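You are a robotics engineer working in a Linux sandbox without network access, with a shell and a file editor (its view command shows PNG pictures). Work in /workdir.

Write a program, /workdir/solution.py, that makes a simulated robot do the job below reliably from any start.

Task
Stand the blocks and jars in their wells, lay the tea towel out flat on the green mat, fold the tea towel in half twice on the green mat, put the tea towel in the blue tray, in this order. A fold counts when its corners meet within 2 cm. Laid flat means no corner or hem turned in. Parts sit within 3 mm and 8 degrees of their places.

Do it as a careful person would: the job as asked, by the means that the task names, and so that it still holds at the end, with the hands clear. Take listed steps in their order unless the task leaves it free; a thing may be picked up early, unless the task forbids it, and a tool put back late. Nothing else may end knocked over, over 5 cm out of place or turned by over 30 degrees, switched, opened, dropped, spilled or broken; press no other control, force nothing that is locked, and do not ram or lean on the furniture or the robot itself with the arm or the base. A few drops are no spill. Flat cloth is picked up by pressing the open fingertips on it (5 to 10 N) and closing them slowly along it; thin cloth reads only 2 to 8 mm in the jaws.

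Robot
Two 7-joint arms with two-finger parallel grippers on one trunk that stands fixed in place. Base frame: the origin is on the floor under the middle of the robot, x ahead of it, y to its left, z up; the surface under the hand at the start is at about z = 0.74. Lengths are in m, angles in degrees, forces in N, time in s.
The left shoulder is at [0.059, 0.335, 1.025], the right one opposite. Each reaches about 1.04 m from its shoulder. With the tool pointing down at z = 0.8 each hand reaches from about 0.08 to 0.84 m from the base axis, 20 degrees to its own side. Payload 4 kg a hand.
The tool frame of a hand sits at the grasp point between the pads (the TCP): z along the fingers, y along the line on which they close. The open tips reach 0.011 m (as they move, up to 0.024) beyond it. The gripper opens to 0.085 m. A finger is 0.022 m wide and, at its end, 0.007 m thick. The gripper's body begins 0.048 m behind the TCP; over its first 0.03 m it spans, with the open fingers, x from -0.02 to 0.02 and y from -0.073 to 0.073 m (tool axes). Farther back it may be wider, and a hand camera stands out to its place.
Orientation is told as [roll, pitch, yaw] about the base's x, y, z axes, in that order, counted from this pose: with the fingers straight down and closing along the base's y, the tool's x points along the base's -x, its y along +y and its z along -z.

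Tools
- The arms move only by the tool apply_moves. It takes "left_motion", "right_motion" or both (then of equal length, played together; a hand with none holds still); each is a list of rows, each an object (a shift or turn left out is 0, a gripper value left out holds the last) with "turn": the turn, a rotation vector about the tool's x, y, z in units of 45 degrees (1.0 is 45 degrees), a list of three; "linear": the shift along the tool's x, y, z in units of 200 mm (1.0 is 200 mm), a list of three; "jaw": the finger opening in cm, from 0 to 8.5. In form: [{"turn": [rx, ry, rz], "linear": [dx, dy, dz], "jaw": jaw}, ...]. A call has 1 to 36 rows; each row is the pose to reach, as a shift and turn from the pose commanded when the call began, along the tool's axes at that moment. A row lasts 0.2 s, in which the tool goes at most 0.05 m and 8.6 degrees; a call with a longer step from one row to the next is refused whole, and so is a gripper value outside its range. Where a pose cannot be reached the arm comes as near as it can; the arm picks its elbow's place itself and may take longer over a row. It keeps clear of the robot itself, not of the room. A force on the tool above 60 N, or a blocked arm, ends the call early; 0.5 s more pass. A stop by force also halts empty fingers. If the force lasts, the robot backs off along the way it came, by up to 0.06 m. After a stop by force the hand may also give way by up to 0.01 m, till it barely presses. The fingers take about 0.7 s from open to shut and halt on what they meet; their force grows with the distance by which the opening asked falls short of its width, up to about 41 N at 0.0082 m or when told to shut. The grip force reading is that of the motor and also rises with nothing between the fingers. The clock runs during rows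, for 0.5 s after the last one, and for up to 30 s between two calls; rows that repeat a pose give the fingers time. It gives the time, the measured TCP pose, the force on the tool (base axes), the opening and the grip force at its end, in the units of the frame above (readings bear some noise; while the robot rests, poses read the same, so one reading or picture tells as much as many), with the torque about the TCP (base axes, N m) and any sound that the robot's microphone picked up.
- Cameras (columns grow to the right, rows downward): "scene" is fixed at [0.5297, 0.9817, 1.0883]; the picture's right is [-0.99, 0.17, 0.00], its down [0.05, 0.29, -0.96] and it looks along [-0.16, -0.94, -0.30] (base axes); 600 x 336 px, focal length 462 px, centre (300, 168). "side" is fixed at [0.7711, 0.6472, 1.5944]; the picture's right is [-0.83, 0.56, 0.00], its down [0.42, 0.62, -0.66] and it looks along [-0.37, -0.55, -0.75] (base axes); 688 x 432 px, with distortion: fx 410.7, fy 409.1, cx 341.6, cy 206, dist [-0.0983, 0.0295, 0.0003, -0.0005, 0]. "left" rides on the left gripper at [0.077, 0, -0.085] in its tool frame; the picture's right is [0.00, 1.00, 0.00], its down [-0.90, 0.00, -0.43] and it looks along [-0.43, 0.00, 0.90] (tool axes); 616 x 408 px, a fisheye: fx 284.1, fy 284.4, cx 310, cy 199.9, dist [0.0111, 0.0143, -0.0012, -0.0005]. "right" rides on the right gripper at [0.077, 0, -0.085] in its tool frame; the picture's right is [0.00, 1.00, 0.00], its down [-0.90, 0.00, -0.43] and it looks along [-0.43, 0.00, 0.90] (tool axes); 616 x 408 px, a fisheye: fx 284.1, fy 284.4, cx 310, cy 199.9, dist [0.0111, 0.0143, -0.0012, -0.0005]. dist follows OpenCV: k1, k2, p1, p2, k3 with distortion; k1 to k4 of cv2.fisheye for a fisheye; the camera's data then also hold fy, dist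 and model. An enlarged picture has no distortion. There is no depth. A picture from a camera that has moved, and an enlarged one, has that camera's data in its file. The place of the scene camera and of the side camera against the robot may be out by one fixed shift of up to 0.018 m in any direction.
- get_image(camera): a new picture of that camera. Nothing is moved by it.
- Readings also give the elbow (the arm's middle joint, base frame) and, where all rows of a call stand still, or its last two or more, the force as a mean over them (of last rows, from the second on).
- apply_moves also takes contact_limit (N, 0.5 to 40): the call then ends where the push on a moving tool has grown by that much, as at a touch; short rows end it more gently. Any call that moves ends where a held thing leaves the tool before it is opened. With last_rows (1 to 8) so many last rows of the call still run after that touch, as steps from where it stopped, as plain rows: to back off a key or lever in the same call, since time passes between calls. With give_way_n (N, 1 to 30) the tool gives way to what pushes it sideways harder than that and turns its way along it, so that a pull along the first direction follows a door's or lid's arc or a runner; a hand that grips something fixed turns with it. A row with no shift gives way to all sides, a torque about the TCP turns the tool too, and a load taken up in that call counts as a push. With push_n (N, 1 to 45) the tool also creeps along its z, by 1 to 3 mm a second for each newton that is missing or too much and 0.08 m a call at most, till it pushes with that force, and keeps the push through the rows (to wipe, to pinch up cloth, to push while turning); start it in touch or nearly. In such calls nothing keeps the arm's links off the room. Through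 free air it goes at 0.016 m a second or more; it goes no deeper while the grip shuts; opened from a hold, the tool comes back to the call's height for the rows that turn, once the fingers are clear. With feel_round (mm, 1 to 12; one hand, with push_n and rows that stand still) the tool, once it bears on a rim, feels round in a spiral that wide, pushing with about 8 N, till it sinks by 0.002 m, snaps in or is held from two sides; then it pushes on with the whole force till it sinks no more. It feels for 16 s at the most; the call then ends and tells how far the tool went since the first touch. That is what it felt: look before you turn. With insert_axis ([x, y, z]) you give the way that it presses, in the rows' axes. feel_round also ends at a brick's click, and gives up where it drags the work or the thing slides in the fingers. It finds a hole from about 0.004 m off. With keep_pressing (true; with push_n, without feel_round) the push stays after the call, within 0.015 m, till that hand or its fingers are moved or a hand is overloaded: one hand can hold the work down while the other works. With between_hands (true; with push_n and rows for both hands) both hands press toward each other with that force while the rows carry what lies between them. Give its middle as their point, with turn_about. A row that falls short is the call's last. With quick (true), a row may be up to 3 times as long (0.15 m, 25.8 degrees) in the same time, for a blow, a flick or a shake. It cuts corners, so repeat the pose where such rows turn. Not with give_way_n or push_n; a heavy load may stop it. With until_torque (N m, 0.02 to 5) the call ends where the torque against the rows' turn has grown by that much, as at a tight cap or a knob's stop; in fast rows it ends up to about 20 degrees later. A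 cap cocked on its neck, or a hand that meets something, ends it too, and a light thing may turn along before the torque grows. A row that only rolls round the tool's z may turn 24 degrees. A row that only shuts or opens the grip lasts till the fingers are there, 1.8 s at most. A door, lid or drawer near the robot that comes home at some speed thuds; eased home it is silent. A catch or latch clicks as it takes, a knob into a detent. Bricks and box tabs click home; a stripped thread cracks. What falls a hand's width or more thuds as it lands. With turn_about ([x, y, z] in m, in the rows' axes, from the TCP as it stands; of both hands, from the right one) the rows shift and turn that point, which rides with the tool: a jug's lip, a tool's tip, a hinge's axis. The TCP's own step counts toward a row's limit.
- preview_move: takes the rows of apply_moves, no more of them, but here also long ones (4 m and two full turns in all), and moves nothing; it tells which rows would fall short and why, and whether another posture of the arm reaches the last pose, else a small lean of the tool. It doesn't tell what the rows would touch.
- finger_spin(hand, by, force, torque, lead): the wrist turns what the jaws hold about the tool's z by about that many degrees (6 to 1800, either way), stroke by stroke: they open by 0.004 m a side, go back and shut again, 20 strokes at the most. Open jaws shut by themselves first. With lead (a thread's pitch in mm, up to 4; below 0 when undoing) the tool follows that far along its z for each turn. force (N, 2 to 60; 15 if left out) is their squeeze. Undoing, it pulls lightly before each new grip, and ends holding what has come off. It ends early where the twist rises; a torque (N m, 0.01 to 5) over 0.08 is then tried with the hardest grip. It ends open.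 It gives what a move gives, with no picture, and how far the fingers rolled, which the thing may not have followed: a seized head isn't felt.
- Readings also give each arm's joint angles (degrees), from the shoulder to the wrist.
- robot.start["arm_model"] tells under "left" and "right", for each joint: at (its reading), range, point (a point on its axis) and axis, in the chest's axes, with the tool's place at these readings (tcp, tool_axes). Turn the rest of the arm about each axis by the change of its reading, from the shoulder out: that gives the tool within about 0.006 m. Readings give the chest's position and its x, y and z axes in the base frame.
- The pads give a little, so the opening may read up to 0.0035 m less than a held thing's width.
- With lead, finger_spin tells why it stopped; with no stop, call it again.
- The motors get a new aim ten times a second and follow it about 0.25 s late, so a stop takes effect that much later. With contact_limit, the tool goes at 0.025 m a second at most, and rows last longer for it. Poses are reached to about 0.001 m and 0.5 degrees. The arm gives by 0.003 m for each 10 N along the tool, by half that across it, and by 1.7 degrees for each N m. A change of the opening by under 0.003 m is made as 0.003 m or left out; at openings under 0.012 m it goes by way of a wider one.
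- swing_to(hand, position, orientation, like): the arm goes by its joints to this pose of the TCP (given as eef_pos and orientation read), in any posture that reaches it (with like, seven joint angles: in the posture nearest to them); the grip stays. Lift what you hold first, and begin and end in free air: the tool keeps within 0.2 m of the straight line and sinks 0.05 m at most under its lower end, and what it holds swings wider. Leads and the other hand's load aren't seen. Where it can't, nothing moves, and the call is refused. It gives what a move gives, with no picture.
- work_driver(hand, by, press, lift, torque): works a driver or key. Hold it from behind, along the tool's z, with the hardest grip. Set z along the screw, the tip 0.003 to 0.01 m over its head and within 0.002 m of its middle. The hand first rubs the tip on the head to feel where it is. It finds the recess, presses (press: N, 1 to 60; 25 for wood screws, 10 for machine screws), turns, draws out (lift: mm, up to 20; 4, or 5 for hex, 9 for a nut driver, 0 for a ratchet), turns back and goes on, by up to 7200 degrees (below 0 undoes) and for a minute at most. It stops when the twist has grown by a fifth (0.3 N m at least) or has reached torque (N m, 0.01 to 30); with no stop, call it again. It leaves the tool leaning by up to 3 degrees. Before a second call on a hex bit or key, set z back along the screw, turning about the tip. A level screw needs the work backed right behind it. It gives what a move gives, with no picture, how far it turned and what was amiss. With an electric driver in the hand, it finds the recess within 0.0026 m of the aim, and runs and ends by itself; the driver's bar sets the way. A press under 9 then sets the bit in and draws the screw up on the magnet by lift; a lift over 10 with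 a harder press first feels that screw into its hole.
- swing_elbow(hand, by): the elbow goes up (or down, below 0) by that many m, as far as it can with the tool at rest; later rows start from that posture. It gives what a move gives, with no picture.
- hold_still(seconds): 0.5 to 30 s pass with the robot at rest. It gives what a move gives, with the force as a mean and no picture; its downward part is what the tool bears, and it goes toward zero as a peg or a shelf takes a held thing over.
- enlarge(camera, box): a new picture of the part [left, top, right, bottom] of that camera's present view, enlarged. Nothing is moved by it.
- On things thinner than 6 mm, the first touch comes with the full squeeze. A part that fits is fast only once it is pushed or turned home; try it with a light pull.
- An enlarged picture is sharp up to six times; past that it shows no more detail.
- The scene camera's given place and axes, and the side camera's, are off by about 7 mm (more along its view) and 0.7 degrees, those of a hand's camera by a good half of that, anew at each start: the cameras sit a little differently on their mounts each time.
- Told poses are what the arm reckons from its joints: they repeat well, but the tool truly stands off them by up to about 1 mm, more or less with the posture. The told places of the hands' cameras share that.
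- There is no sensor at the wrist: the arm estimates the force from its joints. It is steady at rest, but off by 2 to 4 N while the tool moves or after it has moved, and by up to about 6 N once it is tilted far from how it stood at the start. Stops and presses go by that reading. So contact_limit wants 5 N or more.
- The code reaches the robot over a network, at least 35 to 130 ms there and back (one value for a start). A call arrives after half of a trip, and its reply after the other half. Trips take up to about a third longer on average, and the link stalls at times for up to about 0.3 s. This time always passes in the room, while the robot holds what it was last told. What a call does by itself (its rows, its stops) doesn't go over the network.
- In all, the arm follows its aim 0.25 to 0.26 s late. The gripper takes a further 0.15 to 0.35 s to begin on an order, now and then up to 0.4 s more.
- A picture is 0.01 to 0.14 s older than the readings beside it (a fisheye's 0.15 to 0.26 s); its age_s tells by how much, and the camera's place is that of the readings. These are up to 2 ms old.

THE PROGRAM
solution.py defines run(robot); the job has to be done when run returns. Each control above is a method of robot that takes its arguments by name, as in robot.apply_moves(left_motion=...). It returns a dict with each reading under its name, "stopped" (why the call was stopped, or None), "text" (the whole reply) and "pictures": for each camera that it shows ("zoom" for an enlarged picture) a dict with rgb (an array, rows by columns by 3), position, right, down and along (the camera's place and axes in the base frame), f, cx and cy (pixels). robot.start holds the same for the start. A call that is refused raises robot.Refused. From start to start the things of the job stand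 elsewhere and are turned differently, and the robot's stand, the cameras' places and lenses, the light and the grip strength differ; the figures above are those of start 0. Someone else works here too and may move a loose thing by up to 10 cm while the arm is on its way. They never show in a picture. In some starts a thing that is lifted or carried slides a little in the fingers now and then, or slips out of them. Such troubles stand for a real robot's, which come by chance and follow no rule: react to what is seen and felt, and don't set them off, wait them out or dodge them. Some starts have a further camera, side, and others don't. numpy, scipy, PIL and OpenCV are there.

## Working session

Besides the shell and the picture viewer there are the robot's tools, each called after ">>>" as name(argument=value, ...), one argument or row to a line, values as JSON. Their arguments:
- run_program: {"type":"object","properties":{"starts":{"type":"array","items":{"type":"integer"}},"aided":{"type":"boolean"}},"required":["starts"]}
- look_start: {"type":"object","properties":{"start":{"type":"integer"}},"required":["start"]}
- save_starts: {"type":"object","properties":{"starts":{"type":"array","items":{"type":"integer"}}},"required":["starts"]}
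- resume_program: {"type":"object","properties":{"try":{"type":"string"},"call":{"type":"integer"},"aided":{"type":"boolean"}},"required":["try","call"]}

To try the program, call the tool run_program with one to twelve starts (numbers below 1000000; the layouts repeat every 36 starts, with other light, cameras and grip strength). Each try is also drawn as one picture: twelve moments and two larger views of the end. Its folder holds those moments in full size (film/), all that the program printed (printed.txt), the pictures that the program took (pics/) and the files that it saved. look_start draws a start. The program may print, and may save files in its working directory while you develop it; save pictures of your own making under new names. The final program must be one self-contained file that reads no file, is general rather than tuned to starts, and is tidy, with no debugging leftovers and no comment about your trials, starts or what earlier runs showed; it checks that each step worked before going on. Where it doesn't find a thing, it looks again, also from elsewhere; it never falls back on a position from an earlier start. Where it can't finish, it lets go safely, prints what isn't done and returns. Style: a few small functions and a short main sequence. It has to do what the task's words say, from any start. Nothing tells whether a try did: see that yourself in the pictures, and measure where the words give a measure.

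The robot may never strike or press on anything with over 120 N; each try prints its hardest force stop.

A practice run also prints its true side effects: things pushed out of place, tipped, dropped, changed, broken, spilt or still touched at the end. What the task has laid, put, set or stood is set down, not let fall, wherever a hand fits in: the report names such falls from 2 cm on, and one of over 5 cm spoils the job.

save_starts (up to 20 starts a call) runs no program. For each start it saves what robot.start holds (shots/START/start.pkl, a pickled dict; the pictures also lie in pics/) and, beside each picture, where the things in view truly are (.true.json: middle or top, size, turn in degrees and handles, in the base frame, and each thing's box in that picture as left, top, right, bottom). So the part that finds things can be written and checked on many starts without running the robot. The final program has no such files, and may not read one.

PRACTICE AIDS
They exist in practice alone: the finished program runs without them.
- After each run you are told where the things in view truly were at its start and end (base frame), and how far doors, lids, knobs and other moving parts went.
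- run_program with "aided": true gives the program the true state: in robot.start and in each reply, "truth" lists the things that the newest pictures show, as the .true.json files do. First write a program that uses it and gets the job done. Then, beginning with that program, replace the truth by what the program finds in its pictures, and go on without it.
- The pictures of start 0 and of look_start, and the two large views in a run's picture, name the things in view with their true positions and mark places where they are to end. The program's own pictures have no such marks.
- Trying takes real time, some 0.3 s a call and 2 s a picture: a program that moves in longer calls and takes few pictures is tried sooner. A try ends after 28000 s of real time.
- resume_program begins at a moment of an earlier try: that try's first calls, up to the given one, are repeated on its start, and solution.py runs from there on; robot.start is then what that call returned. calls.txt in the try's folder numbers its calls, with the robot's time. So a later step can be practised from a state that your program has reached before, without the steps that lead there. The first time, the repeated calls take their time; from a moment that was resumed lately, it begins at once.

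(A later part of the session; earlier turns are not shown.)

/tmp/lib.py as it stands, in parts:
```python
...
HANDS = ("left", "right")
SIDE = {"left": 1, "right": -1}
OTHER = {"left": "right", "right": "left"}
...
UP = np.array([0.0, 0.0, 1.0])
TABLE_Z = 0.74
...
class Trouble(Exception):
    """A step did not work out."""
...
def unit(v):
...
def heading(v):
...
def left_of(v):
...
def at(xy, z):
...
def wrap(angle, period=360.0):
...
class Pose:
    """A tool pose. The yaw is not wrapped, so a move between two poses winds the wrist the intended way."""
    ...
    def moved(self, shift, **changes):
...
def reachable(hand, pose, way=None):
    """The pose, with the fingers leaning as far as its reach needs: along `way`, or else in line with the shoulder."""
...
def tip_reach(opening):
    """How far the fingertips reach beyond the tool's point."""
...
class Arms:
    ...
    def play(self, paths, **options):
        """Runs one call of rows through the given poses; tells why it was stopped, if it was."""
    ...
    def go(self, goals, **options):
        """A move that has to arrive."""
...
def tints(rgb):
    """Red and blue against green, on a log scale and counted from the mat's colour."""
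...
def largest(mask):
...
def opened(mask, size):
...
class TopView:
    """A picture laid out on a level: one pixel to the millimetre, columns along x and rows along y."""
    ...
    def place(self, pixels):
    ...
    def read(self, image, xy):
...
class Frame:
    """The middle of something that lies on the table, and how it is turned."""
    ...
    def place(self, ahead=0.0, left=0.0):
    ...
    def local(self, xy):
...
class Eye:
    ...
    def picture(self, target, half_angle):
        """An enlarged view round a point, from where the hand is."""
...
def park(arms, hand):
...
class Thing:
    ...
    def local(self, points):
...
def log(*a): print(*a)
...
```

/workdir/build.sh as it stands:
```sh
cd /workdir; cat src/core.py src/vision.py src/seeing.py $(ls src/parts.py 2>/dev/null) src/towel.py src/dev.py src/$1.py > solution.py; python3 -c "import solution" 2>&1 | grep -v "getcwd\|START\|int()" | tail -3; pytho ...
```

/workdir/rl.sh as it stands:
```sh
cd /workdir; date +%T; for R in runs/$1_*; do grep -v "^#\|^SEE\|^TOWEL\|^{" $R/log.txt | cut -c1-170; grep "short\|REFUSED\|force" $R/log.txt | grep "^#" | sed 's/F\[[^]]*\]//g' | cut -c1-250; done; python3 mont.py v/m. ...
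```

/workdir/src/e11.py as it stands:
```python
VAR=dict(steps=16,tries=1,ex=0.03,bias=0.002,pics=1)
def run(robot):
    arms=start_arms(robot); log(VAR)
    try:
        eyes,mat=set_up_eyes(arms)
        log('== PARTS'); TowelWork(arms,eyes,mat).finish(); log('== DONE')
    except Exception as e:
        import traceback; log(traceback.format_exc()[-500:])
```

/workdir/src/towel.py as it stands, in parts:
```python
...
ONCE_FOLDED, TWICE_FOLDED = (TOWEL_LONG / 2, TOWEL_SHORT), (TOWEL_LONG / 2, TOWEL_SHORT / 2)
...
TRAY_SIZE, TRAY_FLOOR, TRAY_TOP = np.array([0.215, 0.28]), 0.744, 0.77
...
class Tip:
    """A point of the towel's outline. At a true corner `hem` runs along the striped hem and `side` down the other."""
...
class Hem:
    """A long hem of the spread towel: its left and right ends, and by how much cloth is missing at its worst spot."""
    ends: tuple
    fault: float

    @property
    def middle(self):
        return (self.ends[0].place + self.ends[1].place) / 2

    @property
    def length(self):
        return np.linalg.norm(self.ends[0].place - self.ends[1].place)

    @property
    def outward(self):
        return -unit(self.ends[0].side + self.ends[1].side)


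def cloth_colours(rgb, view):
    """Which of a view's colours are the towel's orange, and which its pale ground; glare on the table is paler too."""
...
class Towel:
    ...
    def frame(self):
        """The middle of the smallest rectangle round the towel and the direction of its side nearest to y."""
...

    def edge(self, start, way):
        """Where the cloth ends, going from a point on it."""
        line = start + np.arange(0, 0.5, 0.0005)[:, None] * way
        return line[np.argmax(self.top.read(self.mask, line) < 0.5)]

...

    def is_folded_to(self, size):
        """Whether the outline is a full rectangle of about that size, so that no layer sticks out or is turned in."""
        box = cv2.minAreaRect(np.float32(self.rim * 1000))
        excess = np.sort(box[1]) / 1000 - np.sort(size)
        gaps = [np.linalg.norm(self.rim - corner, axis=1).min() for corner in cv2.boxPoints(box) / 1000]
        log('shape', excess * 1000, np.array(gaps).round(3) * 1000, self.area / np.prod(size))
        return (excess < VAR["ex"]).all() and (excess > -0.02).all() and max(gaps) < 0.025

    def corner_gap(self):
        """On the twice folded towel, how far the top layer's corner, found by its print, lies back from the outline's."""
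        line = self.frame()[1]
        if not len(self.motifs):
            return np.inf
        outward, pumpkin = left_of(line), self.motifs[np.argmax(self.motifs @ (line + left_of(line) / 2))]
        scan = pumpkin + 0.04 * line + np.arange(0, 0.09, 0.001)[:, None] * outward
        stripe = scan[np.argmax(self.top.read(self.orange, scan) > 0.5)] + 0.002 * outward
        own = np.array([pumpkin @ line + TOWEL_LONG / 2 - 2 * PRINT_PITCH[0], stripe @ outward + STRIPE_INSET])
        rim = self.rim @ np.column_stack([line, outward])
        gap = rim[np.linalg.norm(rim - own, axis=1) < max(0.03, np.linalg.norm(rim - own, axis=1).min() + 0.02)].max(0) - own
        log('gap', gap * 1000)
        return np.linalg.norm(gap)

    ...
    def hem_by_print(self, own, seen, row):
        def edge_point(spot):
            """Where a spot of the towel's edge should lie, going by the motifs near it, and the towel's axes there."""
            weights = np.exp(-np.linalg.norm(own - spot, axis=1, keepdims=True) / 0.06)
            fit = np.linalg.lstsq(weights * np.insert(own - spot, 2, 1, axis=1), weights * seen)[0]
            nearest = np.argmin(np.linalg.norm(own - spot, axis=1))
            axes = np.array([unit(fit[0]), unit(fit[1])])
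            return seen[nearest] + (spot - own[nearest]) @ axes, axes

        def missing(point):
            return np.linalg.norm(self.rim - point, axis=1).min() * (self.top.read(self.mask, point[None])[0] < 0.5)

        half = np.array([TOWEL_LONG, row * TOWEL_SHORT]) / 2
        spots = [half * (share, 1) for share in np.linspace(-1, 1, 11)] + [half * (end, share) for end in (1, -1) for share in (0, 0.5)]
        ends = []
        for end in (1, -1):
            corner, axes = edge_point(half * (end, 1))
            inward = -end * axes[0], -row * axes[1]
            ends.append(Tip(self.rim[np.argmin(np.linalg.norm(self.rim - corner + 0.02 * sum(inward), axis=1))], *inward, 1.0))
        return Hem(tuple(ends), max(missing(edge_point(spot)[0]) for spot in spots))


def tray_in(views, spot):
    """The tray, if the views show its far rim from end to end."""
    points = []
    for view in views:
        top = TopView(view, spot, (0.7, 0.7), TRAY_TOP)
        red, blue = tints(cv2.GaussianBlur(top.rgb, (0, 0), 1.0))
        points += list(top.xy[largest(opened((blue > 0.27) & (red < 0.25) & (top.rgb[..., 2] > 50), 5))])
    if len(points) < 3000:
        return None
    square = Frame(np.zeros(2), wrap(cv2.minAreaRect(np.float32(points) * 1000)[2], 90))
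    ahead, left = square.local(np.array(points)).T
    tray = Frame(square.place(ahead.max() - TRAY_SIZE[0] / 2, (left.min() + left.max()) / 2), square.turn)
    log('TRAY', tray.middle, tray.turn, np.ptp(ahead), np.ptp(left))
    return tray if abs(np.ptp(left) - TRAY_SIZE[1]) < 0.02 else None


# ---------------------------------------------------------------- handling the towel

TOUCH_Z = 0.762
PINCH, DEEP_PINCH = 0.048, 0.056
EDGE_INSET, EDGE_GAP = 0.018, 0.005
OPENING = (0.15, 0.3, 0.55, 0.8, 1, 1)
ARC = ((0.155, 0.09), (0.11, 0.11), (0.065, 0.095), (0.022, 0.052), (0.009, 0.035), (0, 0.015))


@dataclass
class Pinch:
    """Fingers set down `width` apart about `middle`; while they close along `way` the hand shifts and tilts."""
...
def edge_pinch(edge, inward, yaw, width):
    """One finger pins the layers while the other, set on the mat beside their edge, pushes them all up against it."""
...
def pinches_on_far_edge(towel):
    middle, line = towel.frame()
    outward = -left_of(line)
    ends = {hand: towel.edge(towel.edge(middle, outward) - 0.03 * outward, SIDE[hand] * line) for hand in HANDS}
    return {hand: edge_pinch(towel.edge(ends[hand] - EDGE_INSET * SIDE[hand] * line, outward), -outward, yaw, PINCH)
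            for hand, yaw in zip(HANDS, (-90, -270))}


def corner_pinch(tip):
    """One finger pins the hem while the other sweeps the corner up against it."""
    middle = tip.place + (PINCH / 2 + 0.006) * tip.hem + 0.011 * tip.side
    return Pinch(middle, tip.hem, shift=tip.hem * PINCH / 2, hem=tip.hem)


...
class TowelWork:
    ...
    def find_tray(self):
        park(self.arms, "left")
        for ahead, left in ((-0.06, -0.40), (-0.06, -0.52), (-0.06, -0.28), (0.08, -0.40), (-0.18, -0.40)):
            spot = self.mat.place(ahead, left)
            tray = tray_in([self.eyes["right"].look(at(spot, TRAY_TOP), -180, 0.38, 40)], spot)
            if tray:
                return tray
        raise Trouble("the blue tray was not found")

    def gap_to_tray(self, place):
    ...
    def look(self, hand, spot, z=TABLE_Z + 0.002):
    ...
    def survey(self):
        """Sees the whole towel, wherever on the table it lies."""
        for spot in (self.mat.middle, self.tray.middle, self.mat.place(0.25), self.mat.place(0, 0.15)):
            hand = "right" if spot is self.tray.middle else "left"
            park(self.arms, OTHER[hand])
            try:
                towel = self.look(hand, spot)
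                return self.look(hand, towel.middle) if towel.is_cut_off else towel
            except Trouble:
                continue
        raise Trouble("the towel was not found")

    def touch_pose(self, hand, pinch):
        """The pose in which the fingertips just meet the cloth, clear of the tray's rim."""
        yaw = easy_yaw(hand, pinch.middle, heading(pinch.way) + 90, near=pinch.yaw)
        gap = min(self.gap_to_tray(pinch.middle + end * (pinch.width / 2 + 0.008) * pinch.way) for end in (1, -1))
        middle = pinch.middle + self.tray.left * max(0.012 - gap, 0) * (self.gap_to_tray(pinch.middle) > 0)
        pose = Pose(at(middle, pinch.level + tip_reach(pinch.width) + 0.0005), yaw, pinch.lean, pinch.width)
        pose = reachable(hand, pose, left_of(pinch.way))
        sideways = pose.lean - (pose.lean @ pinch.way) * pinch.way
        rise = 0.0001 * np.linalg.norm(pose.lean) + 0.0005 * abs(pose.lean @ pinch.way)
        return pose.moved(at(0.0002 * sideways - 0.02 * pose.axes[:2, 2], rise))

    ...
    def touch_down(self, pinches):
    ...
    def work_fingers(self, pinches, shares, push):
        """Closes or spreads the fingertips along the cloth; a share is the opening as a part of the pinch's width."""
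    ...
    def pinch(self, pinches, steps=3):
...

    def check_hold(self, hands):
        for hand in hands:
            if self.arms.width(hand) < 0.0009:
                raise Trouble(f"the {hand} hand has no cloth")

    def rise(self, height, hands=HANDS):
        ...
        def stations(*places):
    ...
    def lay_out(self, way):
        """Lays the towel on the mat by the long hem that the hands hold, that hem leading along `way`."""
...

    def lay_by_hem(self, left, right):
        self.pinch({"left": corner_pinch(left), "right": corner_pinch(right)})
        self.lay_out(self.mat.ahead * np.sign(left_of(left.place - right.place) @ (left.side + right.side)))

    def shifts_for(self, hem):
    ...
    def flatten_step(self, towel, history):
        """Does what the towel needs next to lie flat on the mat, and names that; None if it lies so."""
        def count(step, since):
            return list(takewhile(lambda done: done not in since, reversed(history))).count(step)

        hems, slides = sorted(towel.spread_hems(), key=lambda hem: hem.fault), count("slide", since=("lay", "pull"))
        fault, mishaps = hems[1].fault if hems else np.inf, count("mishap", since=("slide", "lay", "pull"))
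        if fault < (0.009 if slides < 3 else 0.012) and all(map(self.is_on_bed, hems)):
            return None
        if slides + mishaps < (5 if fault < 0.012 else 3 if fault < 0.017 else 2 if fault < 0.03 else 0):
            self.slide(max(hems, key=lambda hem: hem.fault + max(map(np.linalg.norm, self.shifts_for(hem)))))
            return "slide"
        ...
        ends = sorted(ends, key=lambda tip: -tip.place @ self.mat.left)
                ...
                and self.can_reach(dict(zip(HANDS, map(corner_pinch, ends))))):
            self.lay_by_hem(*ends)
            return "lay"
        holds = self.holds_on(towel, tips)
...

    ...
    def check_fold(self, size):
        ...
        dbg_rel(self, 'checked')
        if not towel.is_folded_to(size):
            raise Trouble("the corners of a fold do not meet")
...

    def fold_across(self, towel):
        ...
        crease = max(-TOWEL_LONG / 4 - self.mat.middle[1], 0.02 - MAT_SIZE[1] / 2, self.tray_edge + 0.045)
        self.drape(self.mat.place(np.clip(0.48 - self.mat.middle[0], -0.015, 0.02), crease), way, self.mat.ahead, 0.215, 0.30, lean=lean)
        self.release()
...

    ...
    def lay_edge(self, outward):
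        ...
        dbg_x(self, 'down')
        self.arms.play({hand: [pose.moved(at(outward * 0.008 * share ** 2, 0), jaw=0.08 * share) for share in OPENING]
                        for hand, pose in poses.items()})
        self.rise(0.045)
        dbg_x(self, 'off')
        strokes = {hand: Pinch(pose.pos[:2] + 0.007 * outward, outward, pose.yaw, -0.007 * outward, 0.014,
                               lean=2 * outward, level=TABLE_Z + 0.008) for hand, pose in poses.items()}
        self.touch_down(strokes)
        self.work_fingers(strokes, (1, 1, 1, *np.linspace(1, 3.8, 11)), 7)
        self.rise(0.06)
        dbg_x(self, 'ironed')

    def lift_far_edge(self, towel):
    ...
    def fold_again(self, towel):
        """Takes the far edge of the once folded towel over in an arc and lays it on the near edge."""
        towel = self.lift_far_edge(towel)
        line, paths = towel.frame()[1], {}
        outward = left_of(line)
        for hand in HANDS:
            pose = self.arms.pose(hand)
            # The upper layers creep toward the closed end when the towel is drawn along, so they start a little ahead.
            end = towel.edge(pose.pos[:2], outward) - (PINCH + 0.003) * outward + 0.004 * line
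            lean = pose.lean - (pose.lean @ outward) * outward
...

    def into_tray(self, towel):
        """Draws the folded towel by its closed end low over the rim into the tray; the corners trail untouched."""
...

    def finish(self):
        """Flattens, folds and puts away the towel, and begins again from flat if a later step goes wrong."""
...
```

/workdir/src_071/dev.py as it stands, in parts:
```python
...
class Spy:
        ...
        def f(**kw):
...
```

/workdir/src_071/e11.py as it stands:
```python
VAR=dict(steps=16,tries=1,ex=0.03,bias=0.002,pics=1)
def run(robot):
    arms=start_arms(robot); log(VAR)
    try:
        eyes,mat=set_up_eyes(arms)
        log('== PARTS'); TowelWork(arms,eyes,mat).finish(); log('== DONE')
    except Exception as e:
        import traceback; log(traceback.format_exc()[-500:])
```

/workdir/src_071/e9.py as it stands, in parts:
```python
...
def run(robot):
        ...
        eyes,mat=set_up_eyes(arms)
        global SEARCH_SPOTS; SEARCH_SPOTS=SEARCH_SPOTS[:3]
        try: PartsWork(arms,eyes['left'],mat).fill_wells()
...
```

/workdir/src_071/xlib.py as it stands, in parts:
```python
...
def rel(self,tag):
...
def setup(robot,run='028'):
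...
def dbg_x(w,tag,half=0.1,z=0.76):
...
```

```bash
cd /workdir; python3 - <<'E'
p='src/towel.py'; s=open(p).read()
def rep(a,b):
    global s
    assert s.count(a)==1,(s.count(a),a)
    s=s.replace(a,b)
# --- hems: worst spot
rep('''    """A long hem of the spread towel: its left and right ends, and by how much cloth is missing at its worst spot."""
    ends: tuple
    fault: float
''','''    """A long hem of the spread towel: its left and right ends, the spot where most cloth is missing, and how much."""
    ends: tuple
    worst: np.ndarray
    fault: float
''')
rep('''        return Hem(tuple(ends), max(missing(edge_point(spot)[0]) for spot in spots))''',
'''        worst = max((edge_point(spot)[0] for spot in spots), key=missing)
        return Hem(tuple(ends), worst, missing(worst))''')
rep('''            return np.linalg.norm(self.rim - point, axis=1).min() * (self.top.read(self.mask, point[None])[0] < 0.5)''',
'''            return np.linalg.norm(self.nearest(point) - point) * (self.top.read(self.mask, point[None])[0] < 0.5)''')
rep('''Tip(self.rim[np.argmin(np.linalg.norm(self.rim - corner + 0.02 * sum(inward), axis=1))], *inward, 1.0)''','''Tip(self.nearest(corner - 0.02 * sum(inward)), *inward, 1.0)''')
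rep('''    def edge(self, start, way):''','''    def nearest(self, point):
        """The point of the outline that is nearest to the given one."""
        return self.rim[np.argmin(np.linalg.norm(self.rim - point, axis=1))]

    def edge(self, start, way):''')
rep('''    def is_folded_to(self, size):''','''    def is_folded_to(self, size, slack):''')
rep('''[np.linalg.norm(self.rim - corner, axis=1).min() for corner in''','''[np.linalg.norm(self.nearest(corner) - corner) for corner in''')
rep('''        return (excess < VAR["ex"]).all() and (excess > -0.02).all() and max(gaps) < 0.025
''','''        return np.abs(excess).max() < slack + 0.007 and max(gaps) < slack and (size == ONCE_FOLDED or self.corner_gap() < 0.017)
''')
rep('''        gap = rim[np.linalg.norm(rim - own, axis=1) < max(0.03, np.linalg.norm(rim - own, axis=1).min() + 0.02)].max(0) - own
''','''        distances = np.linalg.norm(rim - own, axis=1)
        gap = rim[distances < max(0.03, distances.min() + 0.02)].max(0) - own
''')
rep('''        if not towel.is_folded_to(size):''','''        if not towel.is_folded_to(size, 0.013 if size == ONCE_FOLDED else 0.018):''')
# --- tray
rep('''def tray_in(views, spot):
    """The tray, if the views show its far rim from end to end."""
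    points = []
    for view in views:
        top = TopView(view, spot, (0.7, 0.7), TRAY_TOP)
        red, blue = tints(cv2.GaussianBlur(top.rgb, (0, 0), 1.0))
        points += list(top.xy[largest(opened((blue > 0.27) & (red < 0.25) & (top.rgb[..., 2] > 50), 5))])
    if len(points) < 3000:
        return None
    square = Frame(np.zeros(2), wrap(cv2.minAreaRect(np.float32(points) * 1000)[2], 90))
    ahead, left = square.local(np.array(points)).T
''','''def is_tray_blue(rgb):
    red, blue = tints(rgb)
    return (blue > 0.27) & (red < 0.25) & (rgb[..., 2] > 50)


def tray_in(view, spot):
    """The tray, if the view shows its far rim from end to end."""
    top = TopView(view, spot, (0.7, 0.7), TRAY_TOP)
    points = top.xy[largest(opened(is_tray_blue(cv2.GaussianBlur(top.rgb, (0, 0), 1.0)), 5))]
    if len(points) < 3000:
        return None
    square = Frame(np.zeros(2), wrap(cv2.minAreaRect(np.float32(points) * 1000)[2], 90))
    ahead, left = square.local(points).T
''')
rep('''    return tray if abs(np.ptp(left) - TRAY_SIZE[1]) < 0.02 else None
''','''    return tray if abs(np.ptp(left) - TRAY_SIZE[1]) < 0.02 else None


def tray_shift(view, tray):
    """How far the tray has moved, from a view in which cloth and fingers hide much of it."""
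    top = TopView(view, tray.middle, (0.56, 0.56), TRAY_TOP)
    rgb, shifts = cv2.GaussianBlur(top.rgb, (0, 0), 1.0), top.xy - tray.middle
    bare = (tints(rgb)[1] < 0.1) & ~np.any(cloth_colours(rgb, view), axis=0)
    evidence = top.clear * (np.float32(is_tray_blue(rgb)) - bare)
    covered = cv2.filter2D(evidence, -1, np.float32((np.abs(tray.local(top.xy)) < TRAY_SIZE / 2).all(2)), borderType=cv2.BORDER_CONSTANT)
    shift = shifts.reshape(-1, 2)[np.argmax(covered - 25000 * np.linalg.norm(shifts, axis=2))]
    dbg_tray(top, evidence, tray, shift)
    return shift
''')
rep('''tray_in([self.eyes["right"].look(at(spot, TRAY_TOP), -180, 0.38, 40)], spot)''','''tray_in(self.eyes["right"].look(at(spot, TRAY_TOP), -180, 0.38, 40), spot)''')
# --- survey
rep('''        for spot in (self.mat.middle, self.tray.middle, self.mat.place(0.25), self.mat.place(0, 0.15)):
            hand = "right" if spot is self.tray.middle else "left"
            park(self.arms, OTHER[hand])
            try:
                towel = self.look(hand, spot)
                return self.look(hand, towel.middle) if towel.is_cut_off else towel
''','''        def look(spot):
            hand = "right" if self.gap_to_tray(spot) < 0.03 else "left"
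            park(self.arms, OTHER[hand])
            return self.look(hand, spot)

        for spot in (self.mat.middle, self.tray.middle, self.mat.place(0.25), self.mat.place(0, 0.15)):
            try:
                towel = look(spot)
                return look(towel.middle) if towel.is_cut_off else towel
''')
rep('''        middle = pinch.middle + self.tray.left * max(0.012 - gap, 0) * (self.gap_to_tray(pinch.middle) > 0)
        pose = Pose(at(middle, pinch.level + tip_reach(pinch.width) + 0.0005), yaw, pinch.lean, pinch.width)
''','''        point = at(pinch.middle + self.tray.left * max(0.012 - gap, 0), pinch.level)
        if self.gap_to_tray(pinch.middle) < 0:
            point = at(pinch.middle, TRAY_FLOOR + 0.008)
        pose = Pose(point + (tip_reach(pinch.width) + 0.0005) * UP, yaw, pinch.lean, pinch.width)
''')
# --- fold 2 pinches
rep('''EDGE_INSET, EDGE_GAP = 0.018, 0.005''','''EDGE_INSET, EDGE_GAP = {"left": 0.06, "right": 0.018}, 0.005''')
rep('''ends[hand] - EDGE_INSET * SIDE[hand] * line''','''ends[hand] - EDGE_INSET[hand] * SIDE[hand] * line''')
rep('''def corner_pinch(tip):''','''def stroke(middle, outward, yaw, layers):
    """One finger pins the cloth while the other sweeps away from it, over whatever is turned back."""
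    return Pinch(middle, outward, yaw, -0.007 * outward, 0.014, lean=2 * outward, level=TABLE_Z + 0.002 * layers)


def corner_pinch(tip):''')
rep('''        self.arms.play({hand: [pose.moved(at(outward * 0.008 * share ** 2, 0), jaw=0.08 * share) for share in OPENING]
                        for hand, pose in poses.items()})
        self.rise(0.045)
        dbg_x(self, 'off')
        strokes = {hand: Pinch(pose.pos[:2] + 0.007 * outward, outward, pose.yaw, -0.007 * outward, 0.014,
                               lean=2 * outward, level=TABLE_Z + 0.008) for hand, pose in poses.items()}
        self.touch_down(strokes)
        self.work_fingers(strokes, (1, 1, 1, *np.linspace(1, 3.8, 11)), 7)
        self.rise(0.06)
        dbg_x(self, 'ironed')
''','''        self.arms.play({hand: [pose.moved(at(outward * VAR['out'] * share, 0), jaw=0.08 * share) for share in OPENING]
                        for hand, pose in poses.items()})
        dbg_x(self, 'open')
        self.rise(0.045)
        dbg_x(self, 'off')
        self.sweep({hand: stroke(pose.pos[:2] + 0.007 * outward, outward, pose.yaw, 4) for hand, pose in poses.items()}, 3.8)
        dbg_x(self, 'ironed')
''')
rep('''    def check_hold(self, hands):''','''    def sweep(self, strokes, spread):
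        self.touch_down(strokes)
        self.work_fingers(strokes, (1, 1, 1, *np.linspace(1, spread, int(3 * spread))), 7)
        self.rise(0.06, strokes)

    def check_hold(self, hands):''')
rep('''        line, paths = towel.frame()[1], {}
        outward = left_of(line)
        for hand in HANDS:''','''        (middle, line), paths = towel.frame(), {}
        near, far = (towel.edge(middle + end * 0.13 * left_of(line), line) for end in (1, -1))
        outward = unit(near - far)
        log('skew', heading(outward) - heading(left_of(line)))
        for hand in HANDS:''')
rep('''(PINCH + 0.003) * outward + 0.004 * line''','''(PINCH - VAR['over']) * outward + 0.003 * line''')
# --- wipe, flip
rep('''    def lay_by_hem(self, left, right):
        self.pinch({"left": corner_pinch(left), "right": corner_pinch(right)})
        self.lay_out(self.mat.ahead * np.sign(left_of(left.place - right.place) @ (left.side + right.side)))
''','''    def lay_by_hem(self, left, right, turn_over):
        self.pinch({"left": corner_pinch(left), "right": corner_pinch(right)})
        outward = self.mat.ahead * np.sign(left_of(left.place - right.place) @ (left.side + right.side))
        self.lay_out(-outward if turn_over else outward)

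    def wipe(self, towel, hem):
        """Sweeps open what is turned in at a hem's worst spot."""
        outward = unit(hem.worst - towel.nearest(hem.worst))
        hand = "left" if self.bed.local(hem.worst)[1] > 0 else "right"
        park(self.arms, OTHER[hand])
        self.sweep({hand: stroke(hem.worst - (2 * hem.fault + 0.024) * outward, outward, -180, 1)}, 5.5)
''')
rep('''        fault, mishaps = hems[1].fault if hems else np.inf, count("mishap", since=("slide", "lay", "pull"))
''','''        fault, mishaps = hems[1].fault if hems else np.inf, count("mishap", since=("slide", "lay", "pull"))
        wipes = count("wipe", since=("lay", "pull"))
''')
rep('''        if slides + mishaps < (5 if fault < 0.012 else 3 if fault < 0.017 else 2 if fault < 0.03 else 0):''','''        if 0.012 < fault < 0.03 and slides == 2 and not wipes + mishaps:
            self.wipe(towel, hems[1])
            return "wipe"
        if slides + mishaps - wipes < (5 if fault < 0.012 else 2 if fault < 0.03 else 0):''')
rep('''            self.lay_by_hem(*ends)
''','''            self.lay_by_hem(*ends, turn_over=bool(wipes))
''')
# --- transfer
a=s.index('    def into_tray(self, towel):'); b=s.index('    def finish(self):')
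s=s[:a]+'''    def draw_toward_tray(self, stations, yaw):
        """Takes the right hand through stations along the tray, and follows the tray if that has been moved."""
        for _ in range(3):
            self.arms.go({"right": [reachable("right", Pose(at(self.tray.place(0, left), TOUCH_Z + height), yaw))
                                    for left, height in stations]}, step=0.012)
            self.check_hold(["right"])
            shift = tray_shift(self.eyes["right"].picture(self.arms.pose("right").pos, 60), self.tray)
            if np.linalg.norm(shift) < 0.012:
                return
            self.tray, stations = Frame(self.tray.middle + shift, self.tray.turn), stations[-1:]

    def into_tray(self, towel):
        """Draws the folded towel by its closed end low over the rim into the tray; the corners trail untouched."""
        park(self.arms, "left")
        middle, line = towel.frame()
        self.pinch({"right": edge_pinch(towel.edge(middle + 0.012 * left_of(line), -line), line, -180, DEEP_PINCH)}, 15)
        dbg_x(self, 'T pinched')
        self.rise(0.05, ["right"])
        here = self.arms.pose("right")
        yaw = here.yaw + wrap(heading(self.tray.left) - heading(line))
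        self.draw_toward_tray(((self.tray.local(here.pos[:2])[1] - 0.04, 0.075), (0.135, 0.075)), yaw)
        self.draw_toward_tray(((0.10, 0.055), (0.07, 0.025), (-0.069, 0.012)), yaw)
        self.arms.play({"right": [self.arms.pose("right").moved(at(-0.004 * share ** 2 * self.tray.left, 0), jaw=0.07 * share)
                                  for share in OPENING]})
        self.rise(0.06, ["right"])
        dbg_x(self, 'T off')
        self.tray = self.find_tray()
        towel = self.look("right", self.tray.middle, TRAY_FLOOR + 0.008)
        if max(map(self.gap_to_tray, towel.rim)) > 0 or not towel.is_folded_to(TWICE_FOLDED, 0.025):
            raise Trouble("the towel does not lie folded in the tray")

'''+s[b:]
open(p,'w').write(s)
E
cat >> src/xlib.py <<'E'
def dbg_tray(top,ev,tray,shift):
    im=np.clip(top.rgb,0,255).astype(np.uint8)[...,::-1].copy(); e=cv2.cvtColor(np.uint8(127+100*ev),cv2.COLOR_GRAY2BGR)
    for I in (im,e):
        cv2.polylines(I,[np.int32([(tray.place(a*TRAY_SIZE[0]/2,b*TRAY_SIZE[1]/2)+shift-top.corner)*1000 for a,b in ((1,1),(1,-1),(-1,-1),(-1,1))])],True,(255,0,255),1)
    log('tray shift',shift*1000); cv2.imwrite('y%d.jpg'%len([f for f in os.listdir('.') if f[0]=='y']),np.hstack([I.transpose(1,0,2)[::-1,::-1] for I in (im,e)]))
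E
cat > src/e16.py <<'E'
VAR=dict(steps=12,tries=1,bias=-0.001,pics=1,out=0.036,over=0.003)
def run(robot):
    try:
        w=setup(robot); towel=w.survey(); rel(w,'start')
        towel=w.fold_again(towel); w.tray=w.find_tray(); w.into_tray(towel)
    except Exception as e:
        import traceback; log(traceback.format_exc()[-700:])
E
bash bx.sh e16; grep -n "def lift_far_edge" -A16 src/towel.py | head -3
```

```text
undefined {}
642:    def lift_far_edge(self, towel):
643-        """Peels up both layers of the far edge, and tries again if one stays behind; gives the towel as it lay."""
644-        for _ in range(3):
```

>>> resume_program(
  try="028_start115",
  call=126,
  aided=true,
)

```text
start 115: the program ran to its end; ended at 371 s after 64 calls; force stops 0; side effects: none; picture: runs/072_start115/film.png
truly, at the start (base frame, m): round printing block middle [0.457, 0.418, 0.769], turned -142.0 degrees; square printing block middle [0.378, 0.557, 0.769], turned -70.0 degrees; oblong printing block middle [0.473, 0.495, 0.769], turned -82.0 degrees; three-sided printing block middle [0.396, 0.446, 0.769], turned 175.0 degrees; six-sided printing block middle [0.463, 0.557, 0.769], turned -78.0 degrees; ink jar middle [0.362, 0.375, 0.752], turned 0.0 degrees; ink jar middle [0.391, 0.494, 0.77], turned -126.0 degrees; tea towel middle [0.542, 0.165, 0.76], its own corners [[0.561, 0.021, 0.741], [0.602, 0.188, 0.741], [0.487, 0.256, 0.741], [0.476, 0.145, 0.741]], 26% lying open; green mat top [0.503, 0.12, 0.74], turned -90.0 degrees; linen tray top [0.437, -0.308, 0.744], turned -90.0 degrees; printing set board middle [0.513, 0.495, 0.748], turned -90.0 degrees; printing block holder middle [0.598, 0.495, 0.758], turned -90.0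 degrees
truly, at the end (base frame, m): round printing block middle [0.457, 0.419, 0.769], turned -142.0 degrees; square printing block middle [0.378, 0.558, 0.769], turned -70.0 degrees; oblong printing block middle [0.473, 0.496, 0.769], turned -82.0 degrees; three-sided printing block middle [0.396, 0.447, 0.769], turned 175.0 degrees; six-sided printing block middle [0.463, 0.558, 0.769], turned -78.0 degrees; ink jar middle [0.36, 0.381, 0.752], turned 0.0 degrees; ink jar middle [0.391, 0.495, 0.77], turned -126.0 degrees; tea towel middle [0.432, -0.293, 0.748], its own corners [[0.346, -0.192, 0.753], [0.339, -0.194, 0.751], [0.337, -0.203, 0.747], [0.346, -0.201, 0.745]], 26% lying open; green mat top [0.503, 0.12, 0.74], turned -90.0 degrees; linen tray top [0.436, -0.308, 0.744], turned -90.0 degrees; printing set board middle [0.513, 0.496, 0.748], turned -90.0 degrees; printing block holder middle [0.598, 0.496, 0.758], turned -90.0 degrees; blue tray middle [0.436, -0.308, 0.755], turned -90.0 degrees
```

```bash
cd /workdir; bash rl.sh 072 4 390; python3 mont.py v/n.png 2 780 runs/072_*/y*.jpg; python3 mont.py v/o.png 4 390 runs/072_*/b*.jpg runs/072_*/t*.jpg; python3 - <<'E'
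import cv2,numpy as np
I=[cv2.imread('/workdir/v/%s.png'%k) for k in 'mno']; cv2.imwrite('/workdir/v/m.png',np.vstack(I))
E
```

```text
05:04:08
REL start [[160 -2 0] [156 2 0] [-161 3 2] [-156 -4 0]] at [500, 171] spread 321 w 85.1 35.2
REL pinched [[148 -6 3] [150 -3 16] [-152 7 2] [-147 1 0]] at [494, 164] spread 302 w 5.6 8.9
behind left 77 0 0.0056
behind right 77 0 0.0081
skew 0.0
REL down [[26 1 13] [31 1 23] [-31 3 2] [-26 -4 0]] at [371, 168] spread 65 w 5.6 8.5
REL open [[6 2 15] [-2 6 11] [-4 0 2] [1 -7 0]] at [343, 171] spread 18 w 80.3 80.3
REL off [[6 2 15] [-2 6 11] [-4 0 2] [1 -7 0]] at [343, 171] spread 18 w 80.3 80.3
REL ironed [[3 2 8] [-2 6 6] [-3 -1 2] [2 -7 0]] at [334, 173] spread 15 w 52.9 54.0
REL checked [[3 2 8] [-2 6 6] [-3 -1 2] [2 -7 0]] at [334, 173] spread 15 w 85.1 54.0
shape [10.2603, 12.0956] [6.0, 11.0, 7.0, 3.0] 1.0794
gap [5.6031, 7.058]
TRAY [0.435, -0.3065] 0.0 0.212 0.276
REL T pinched [[3 2 8] [-2 6 6] [-3 -1 2] [2 -8 0]] at [334, 179] spread 16 w 85.1 4.1
tray shift [1.0, 3.0]
tray shift [0.0, 0.0]
REL T off [[4 6 12] [-3 4 10] [-5 -6 6] [4 -4 4]] at [342, -198] spread 15 w 85.1 70.7
TRAY [0.434, -0.3065] 0.0 0.212 0.276
shape [10.4895, 4.2732] [4.0, 7.0, 7.0, 7.0] 1.0356
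gap [4.1958, 10.9759]
```

View /workdir/v/m.png

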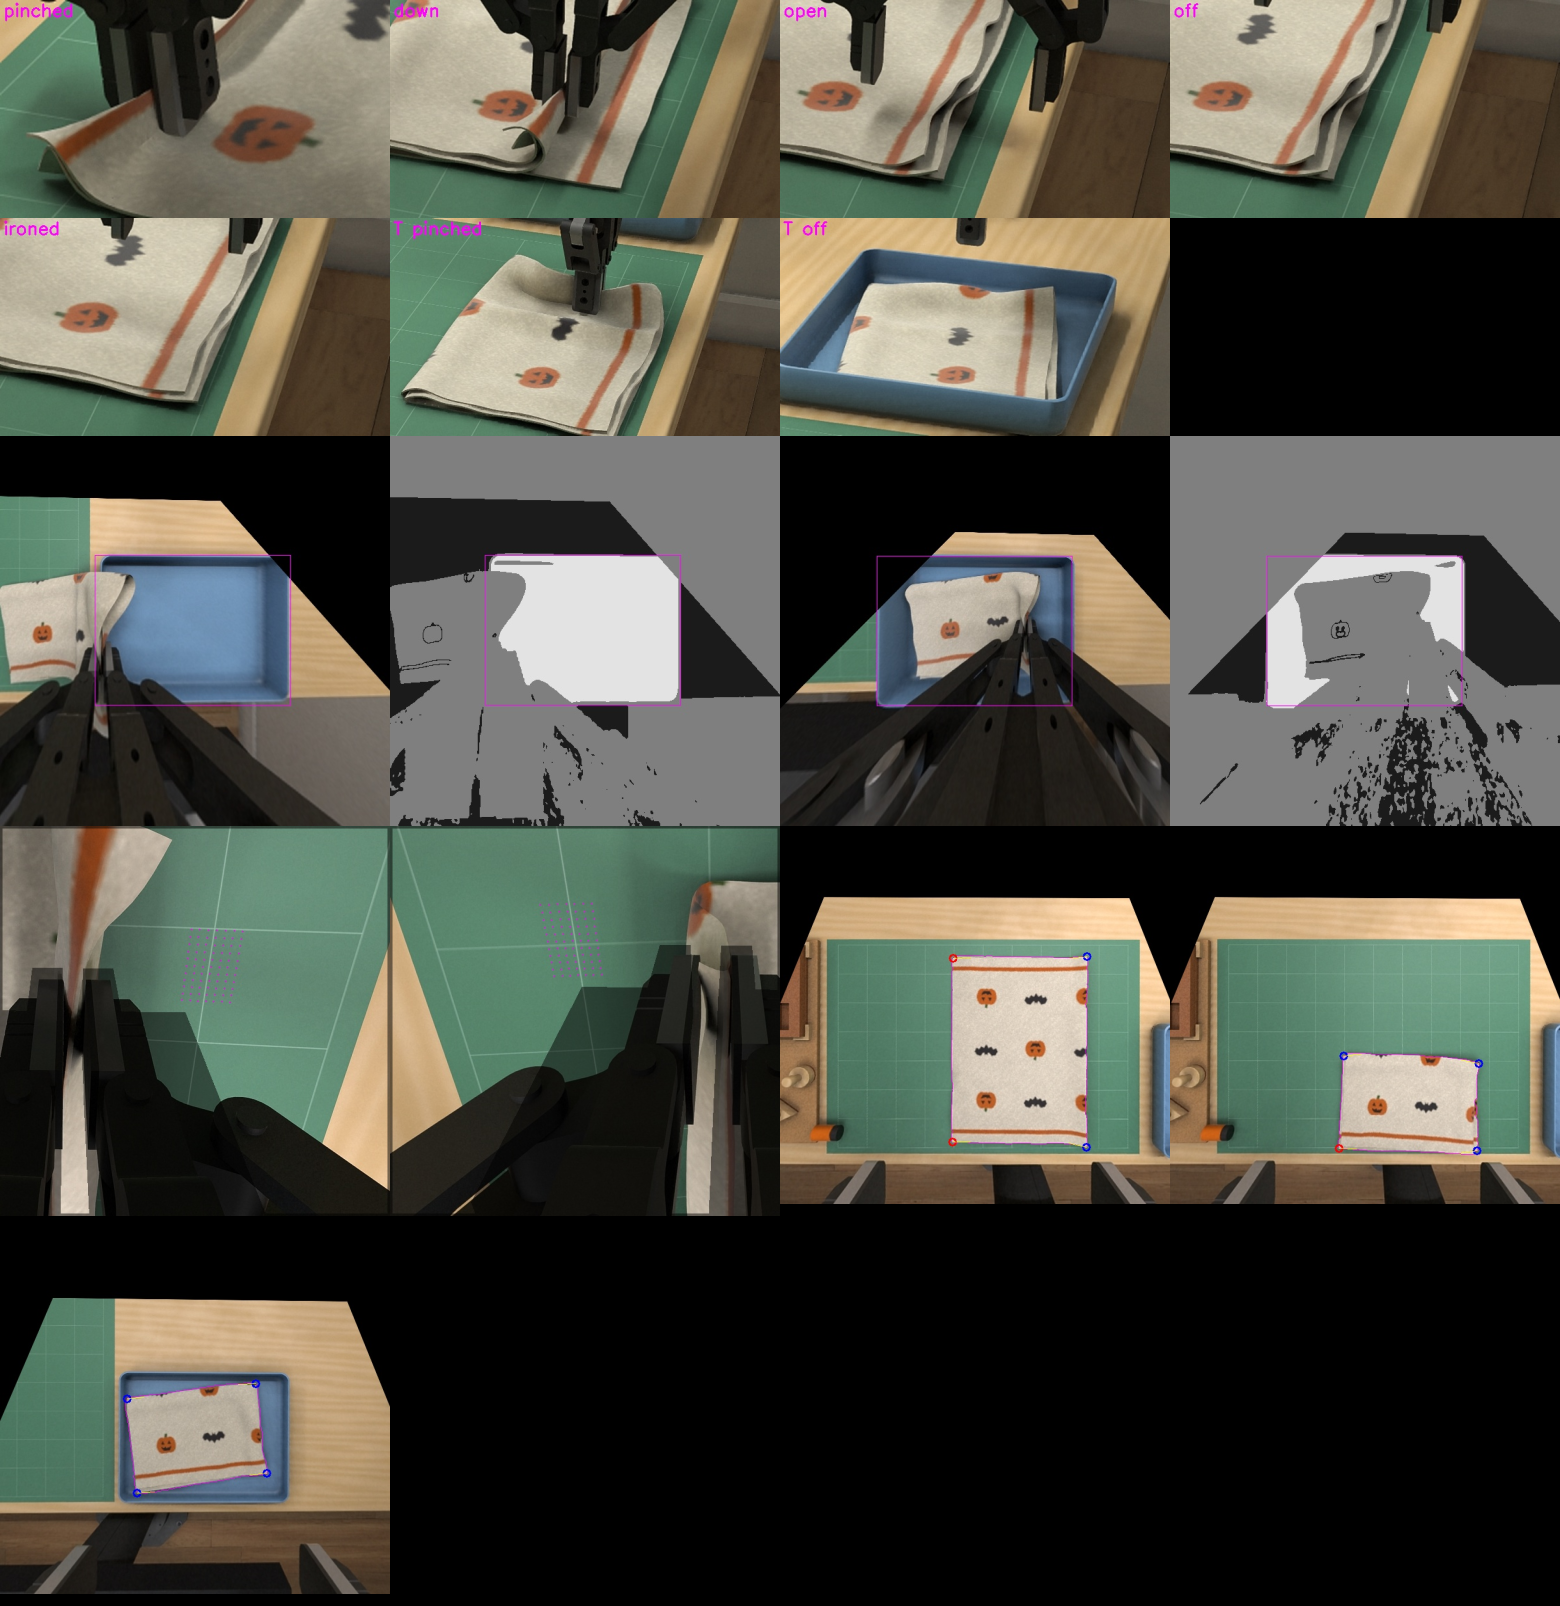

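```bash
cd /workdir; sed -i 's/np.clip(0.48 - self.mat.middle\[0\], -0.015, 0.02)/np.clip(0.48 - self.mat.middle[0], -0.01, 0.02)/' src/towel.py; sed -i '1s/.*/VAR=dict(steps=16,tries=2,bias=-0.0005,pics=1,out=0.036,over=0.004)/' src/e9.py src/e11.py; sed -i 's/; SEARCH_SPOTS=SEARCH_SPOTS\[:3\]//' src/e9.py; bash bx.sh e9; cat > dg.sh <<'E'
cd /workdir; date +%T; for d in runs/$1_*; do echo -n "${d: -3} "; grep '^==' $d/log.txt | cut -c4- | tr '\n' ' '; echo; grep -E '^REL checked|^REL T off|^shape|^gap|^TROUBLE|Trouble:|Error|FAILED|^skew' $d/log.txt | sed -e 's/ w [0-9. ]*$//' -e 's/^REL //' -e 's/\(\.[0-9]\)[0-9]*/\1/g' -e 's/\.0\b//g' -e 's/, / /g' | cut -c1-120 | awk '/^(shape|gap|skew)/{printf " %s",$0;next}{printf "\n   %s",$0}'; echo; grep '^tray shift' $d/log.txt | sed 's/tray shift//;s/\(\.[0-9]\)[0-9]*/\1/g' | tr '\n' ' '; echo; done | grep -v '^$'
E
```

```text
undefined {}
```

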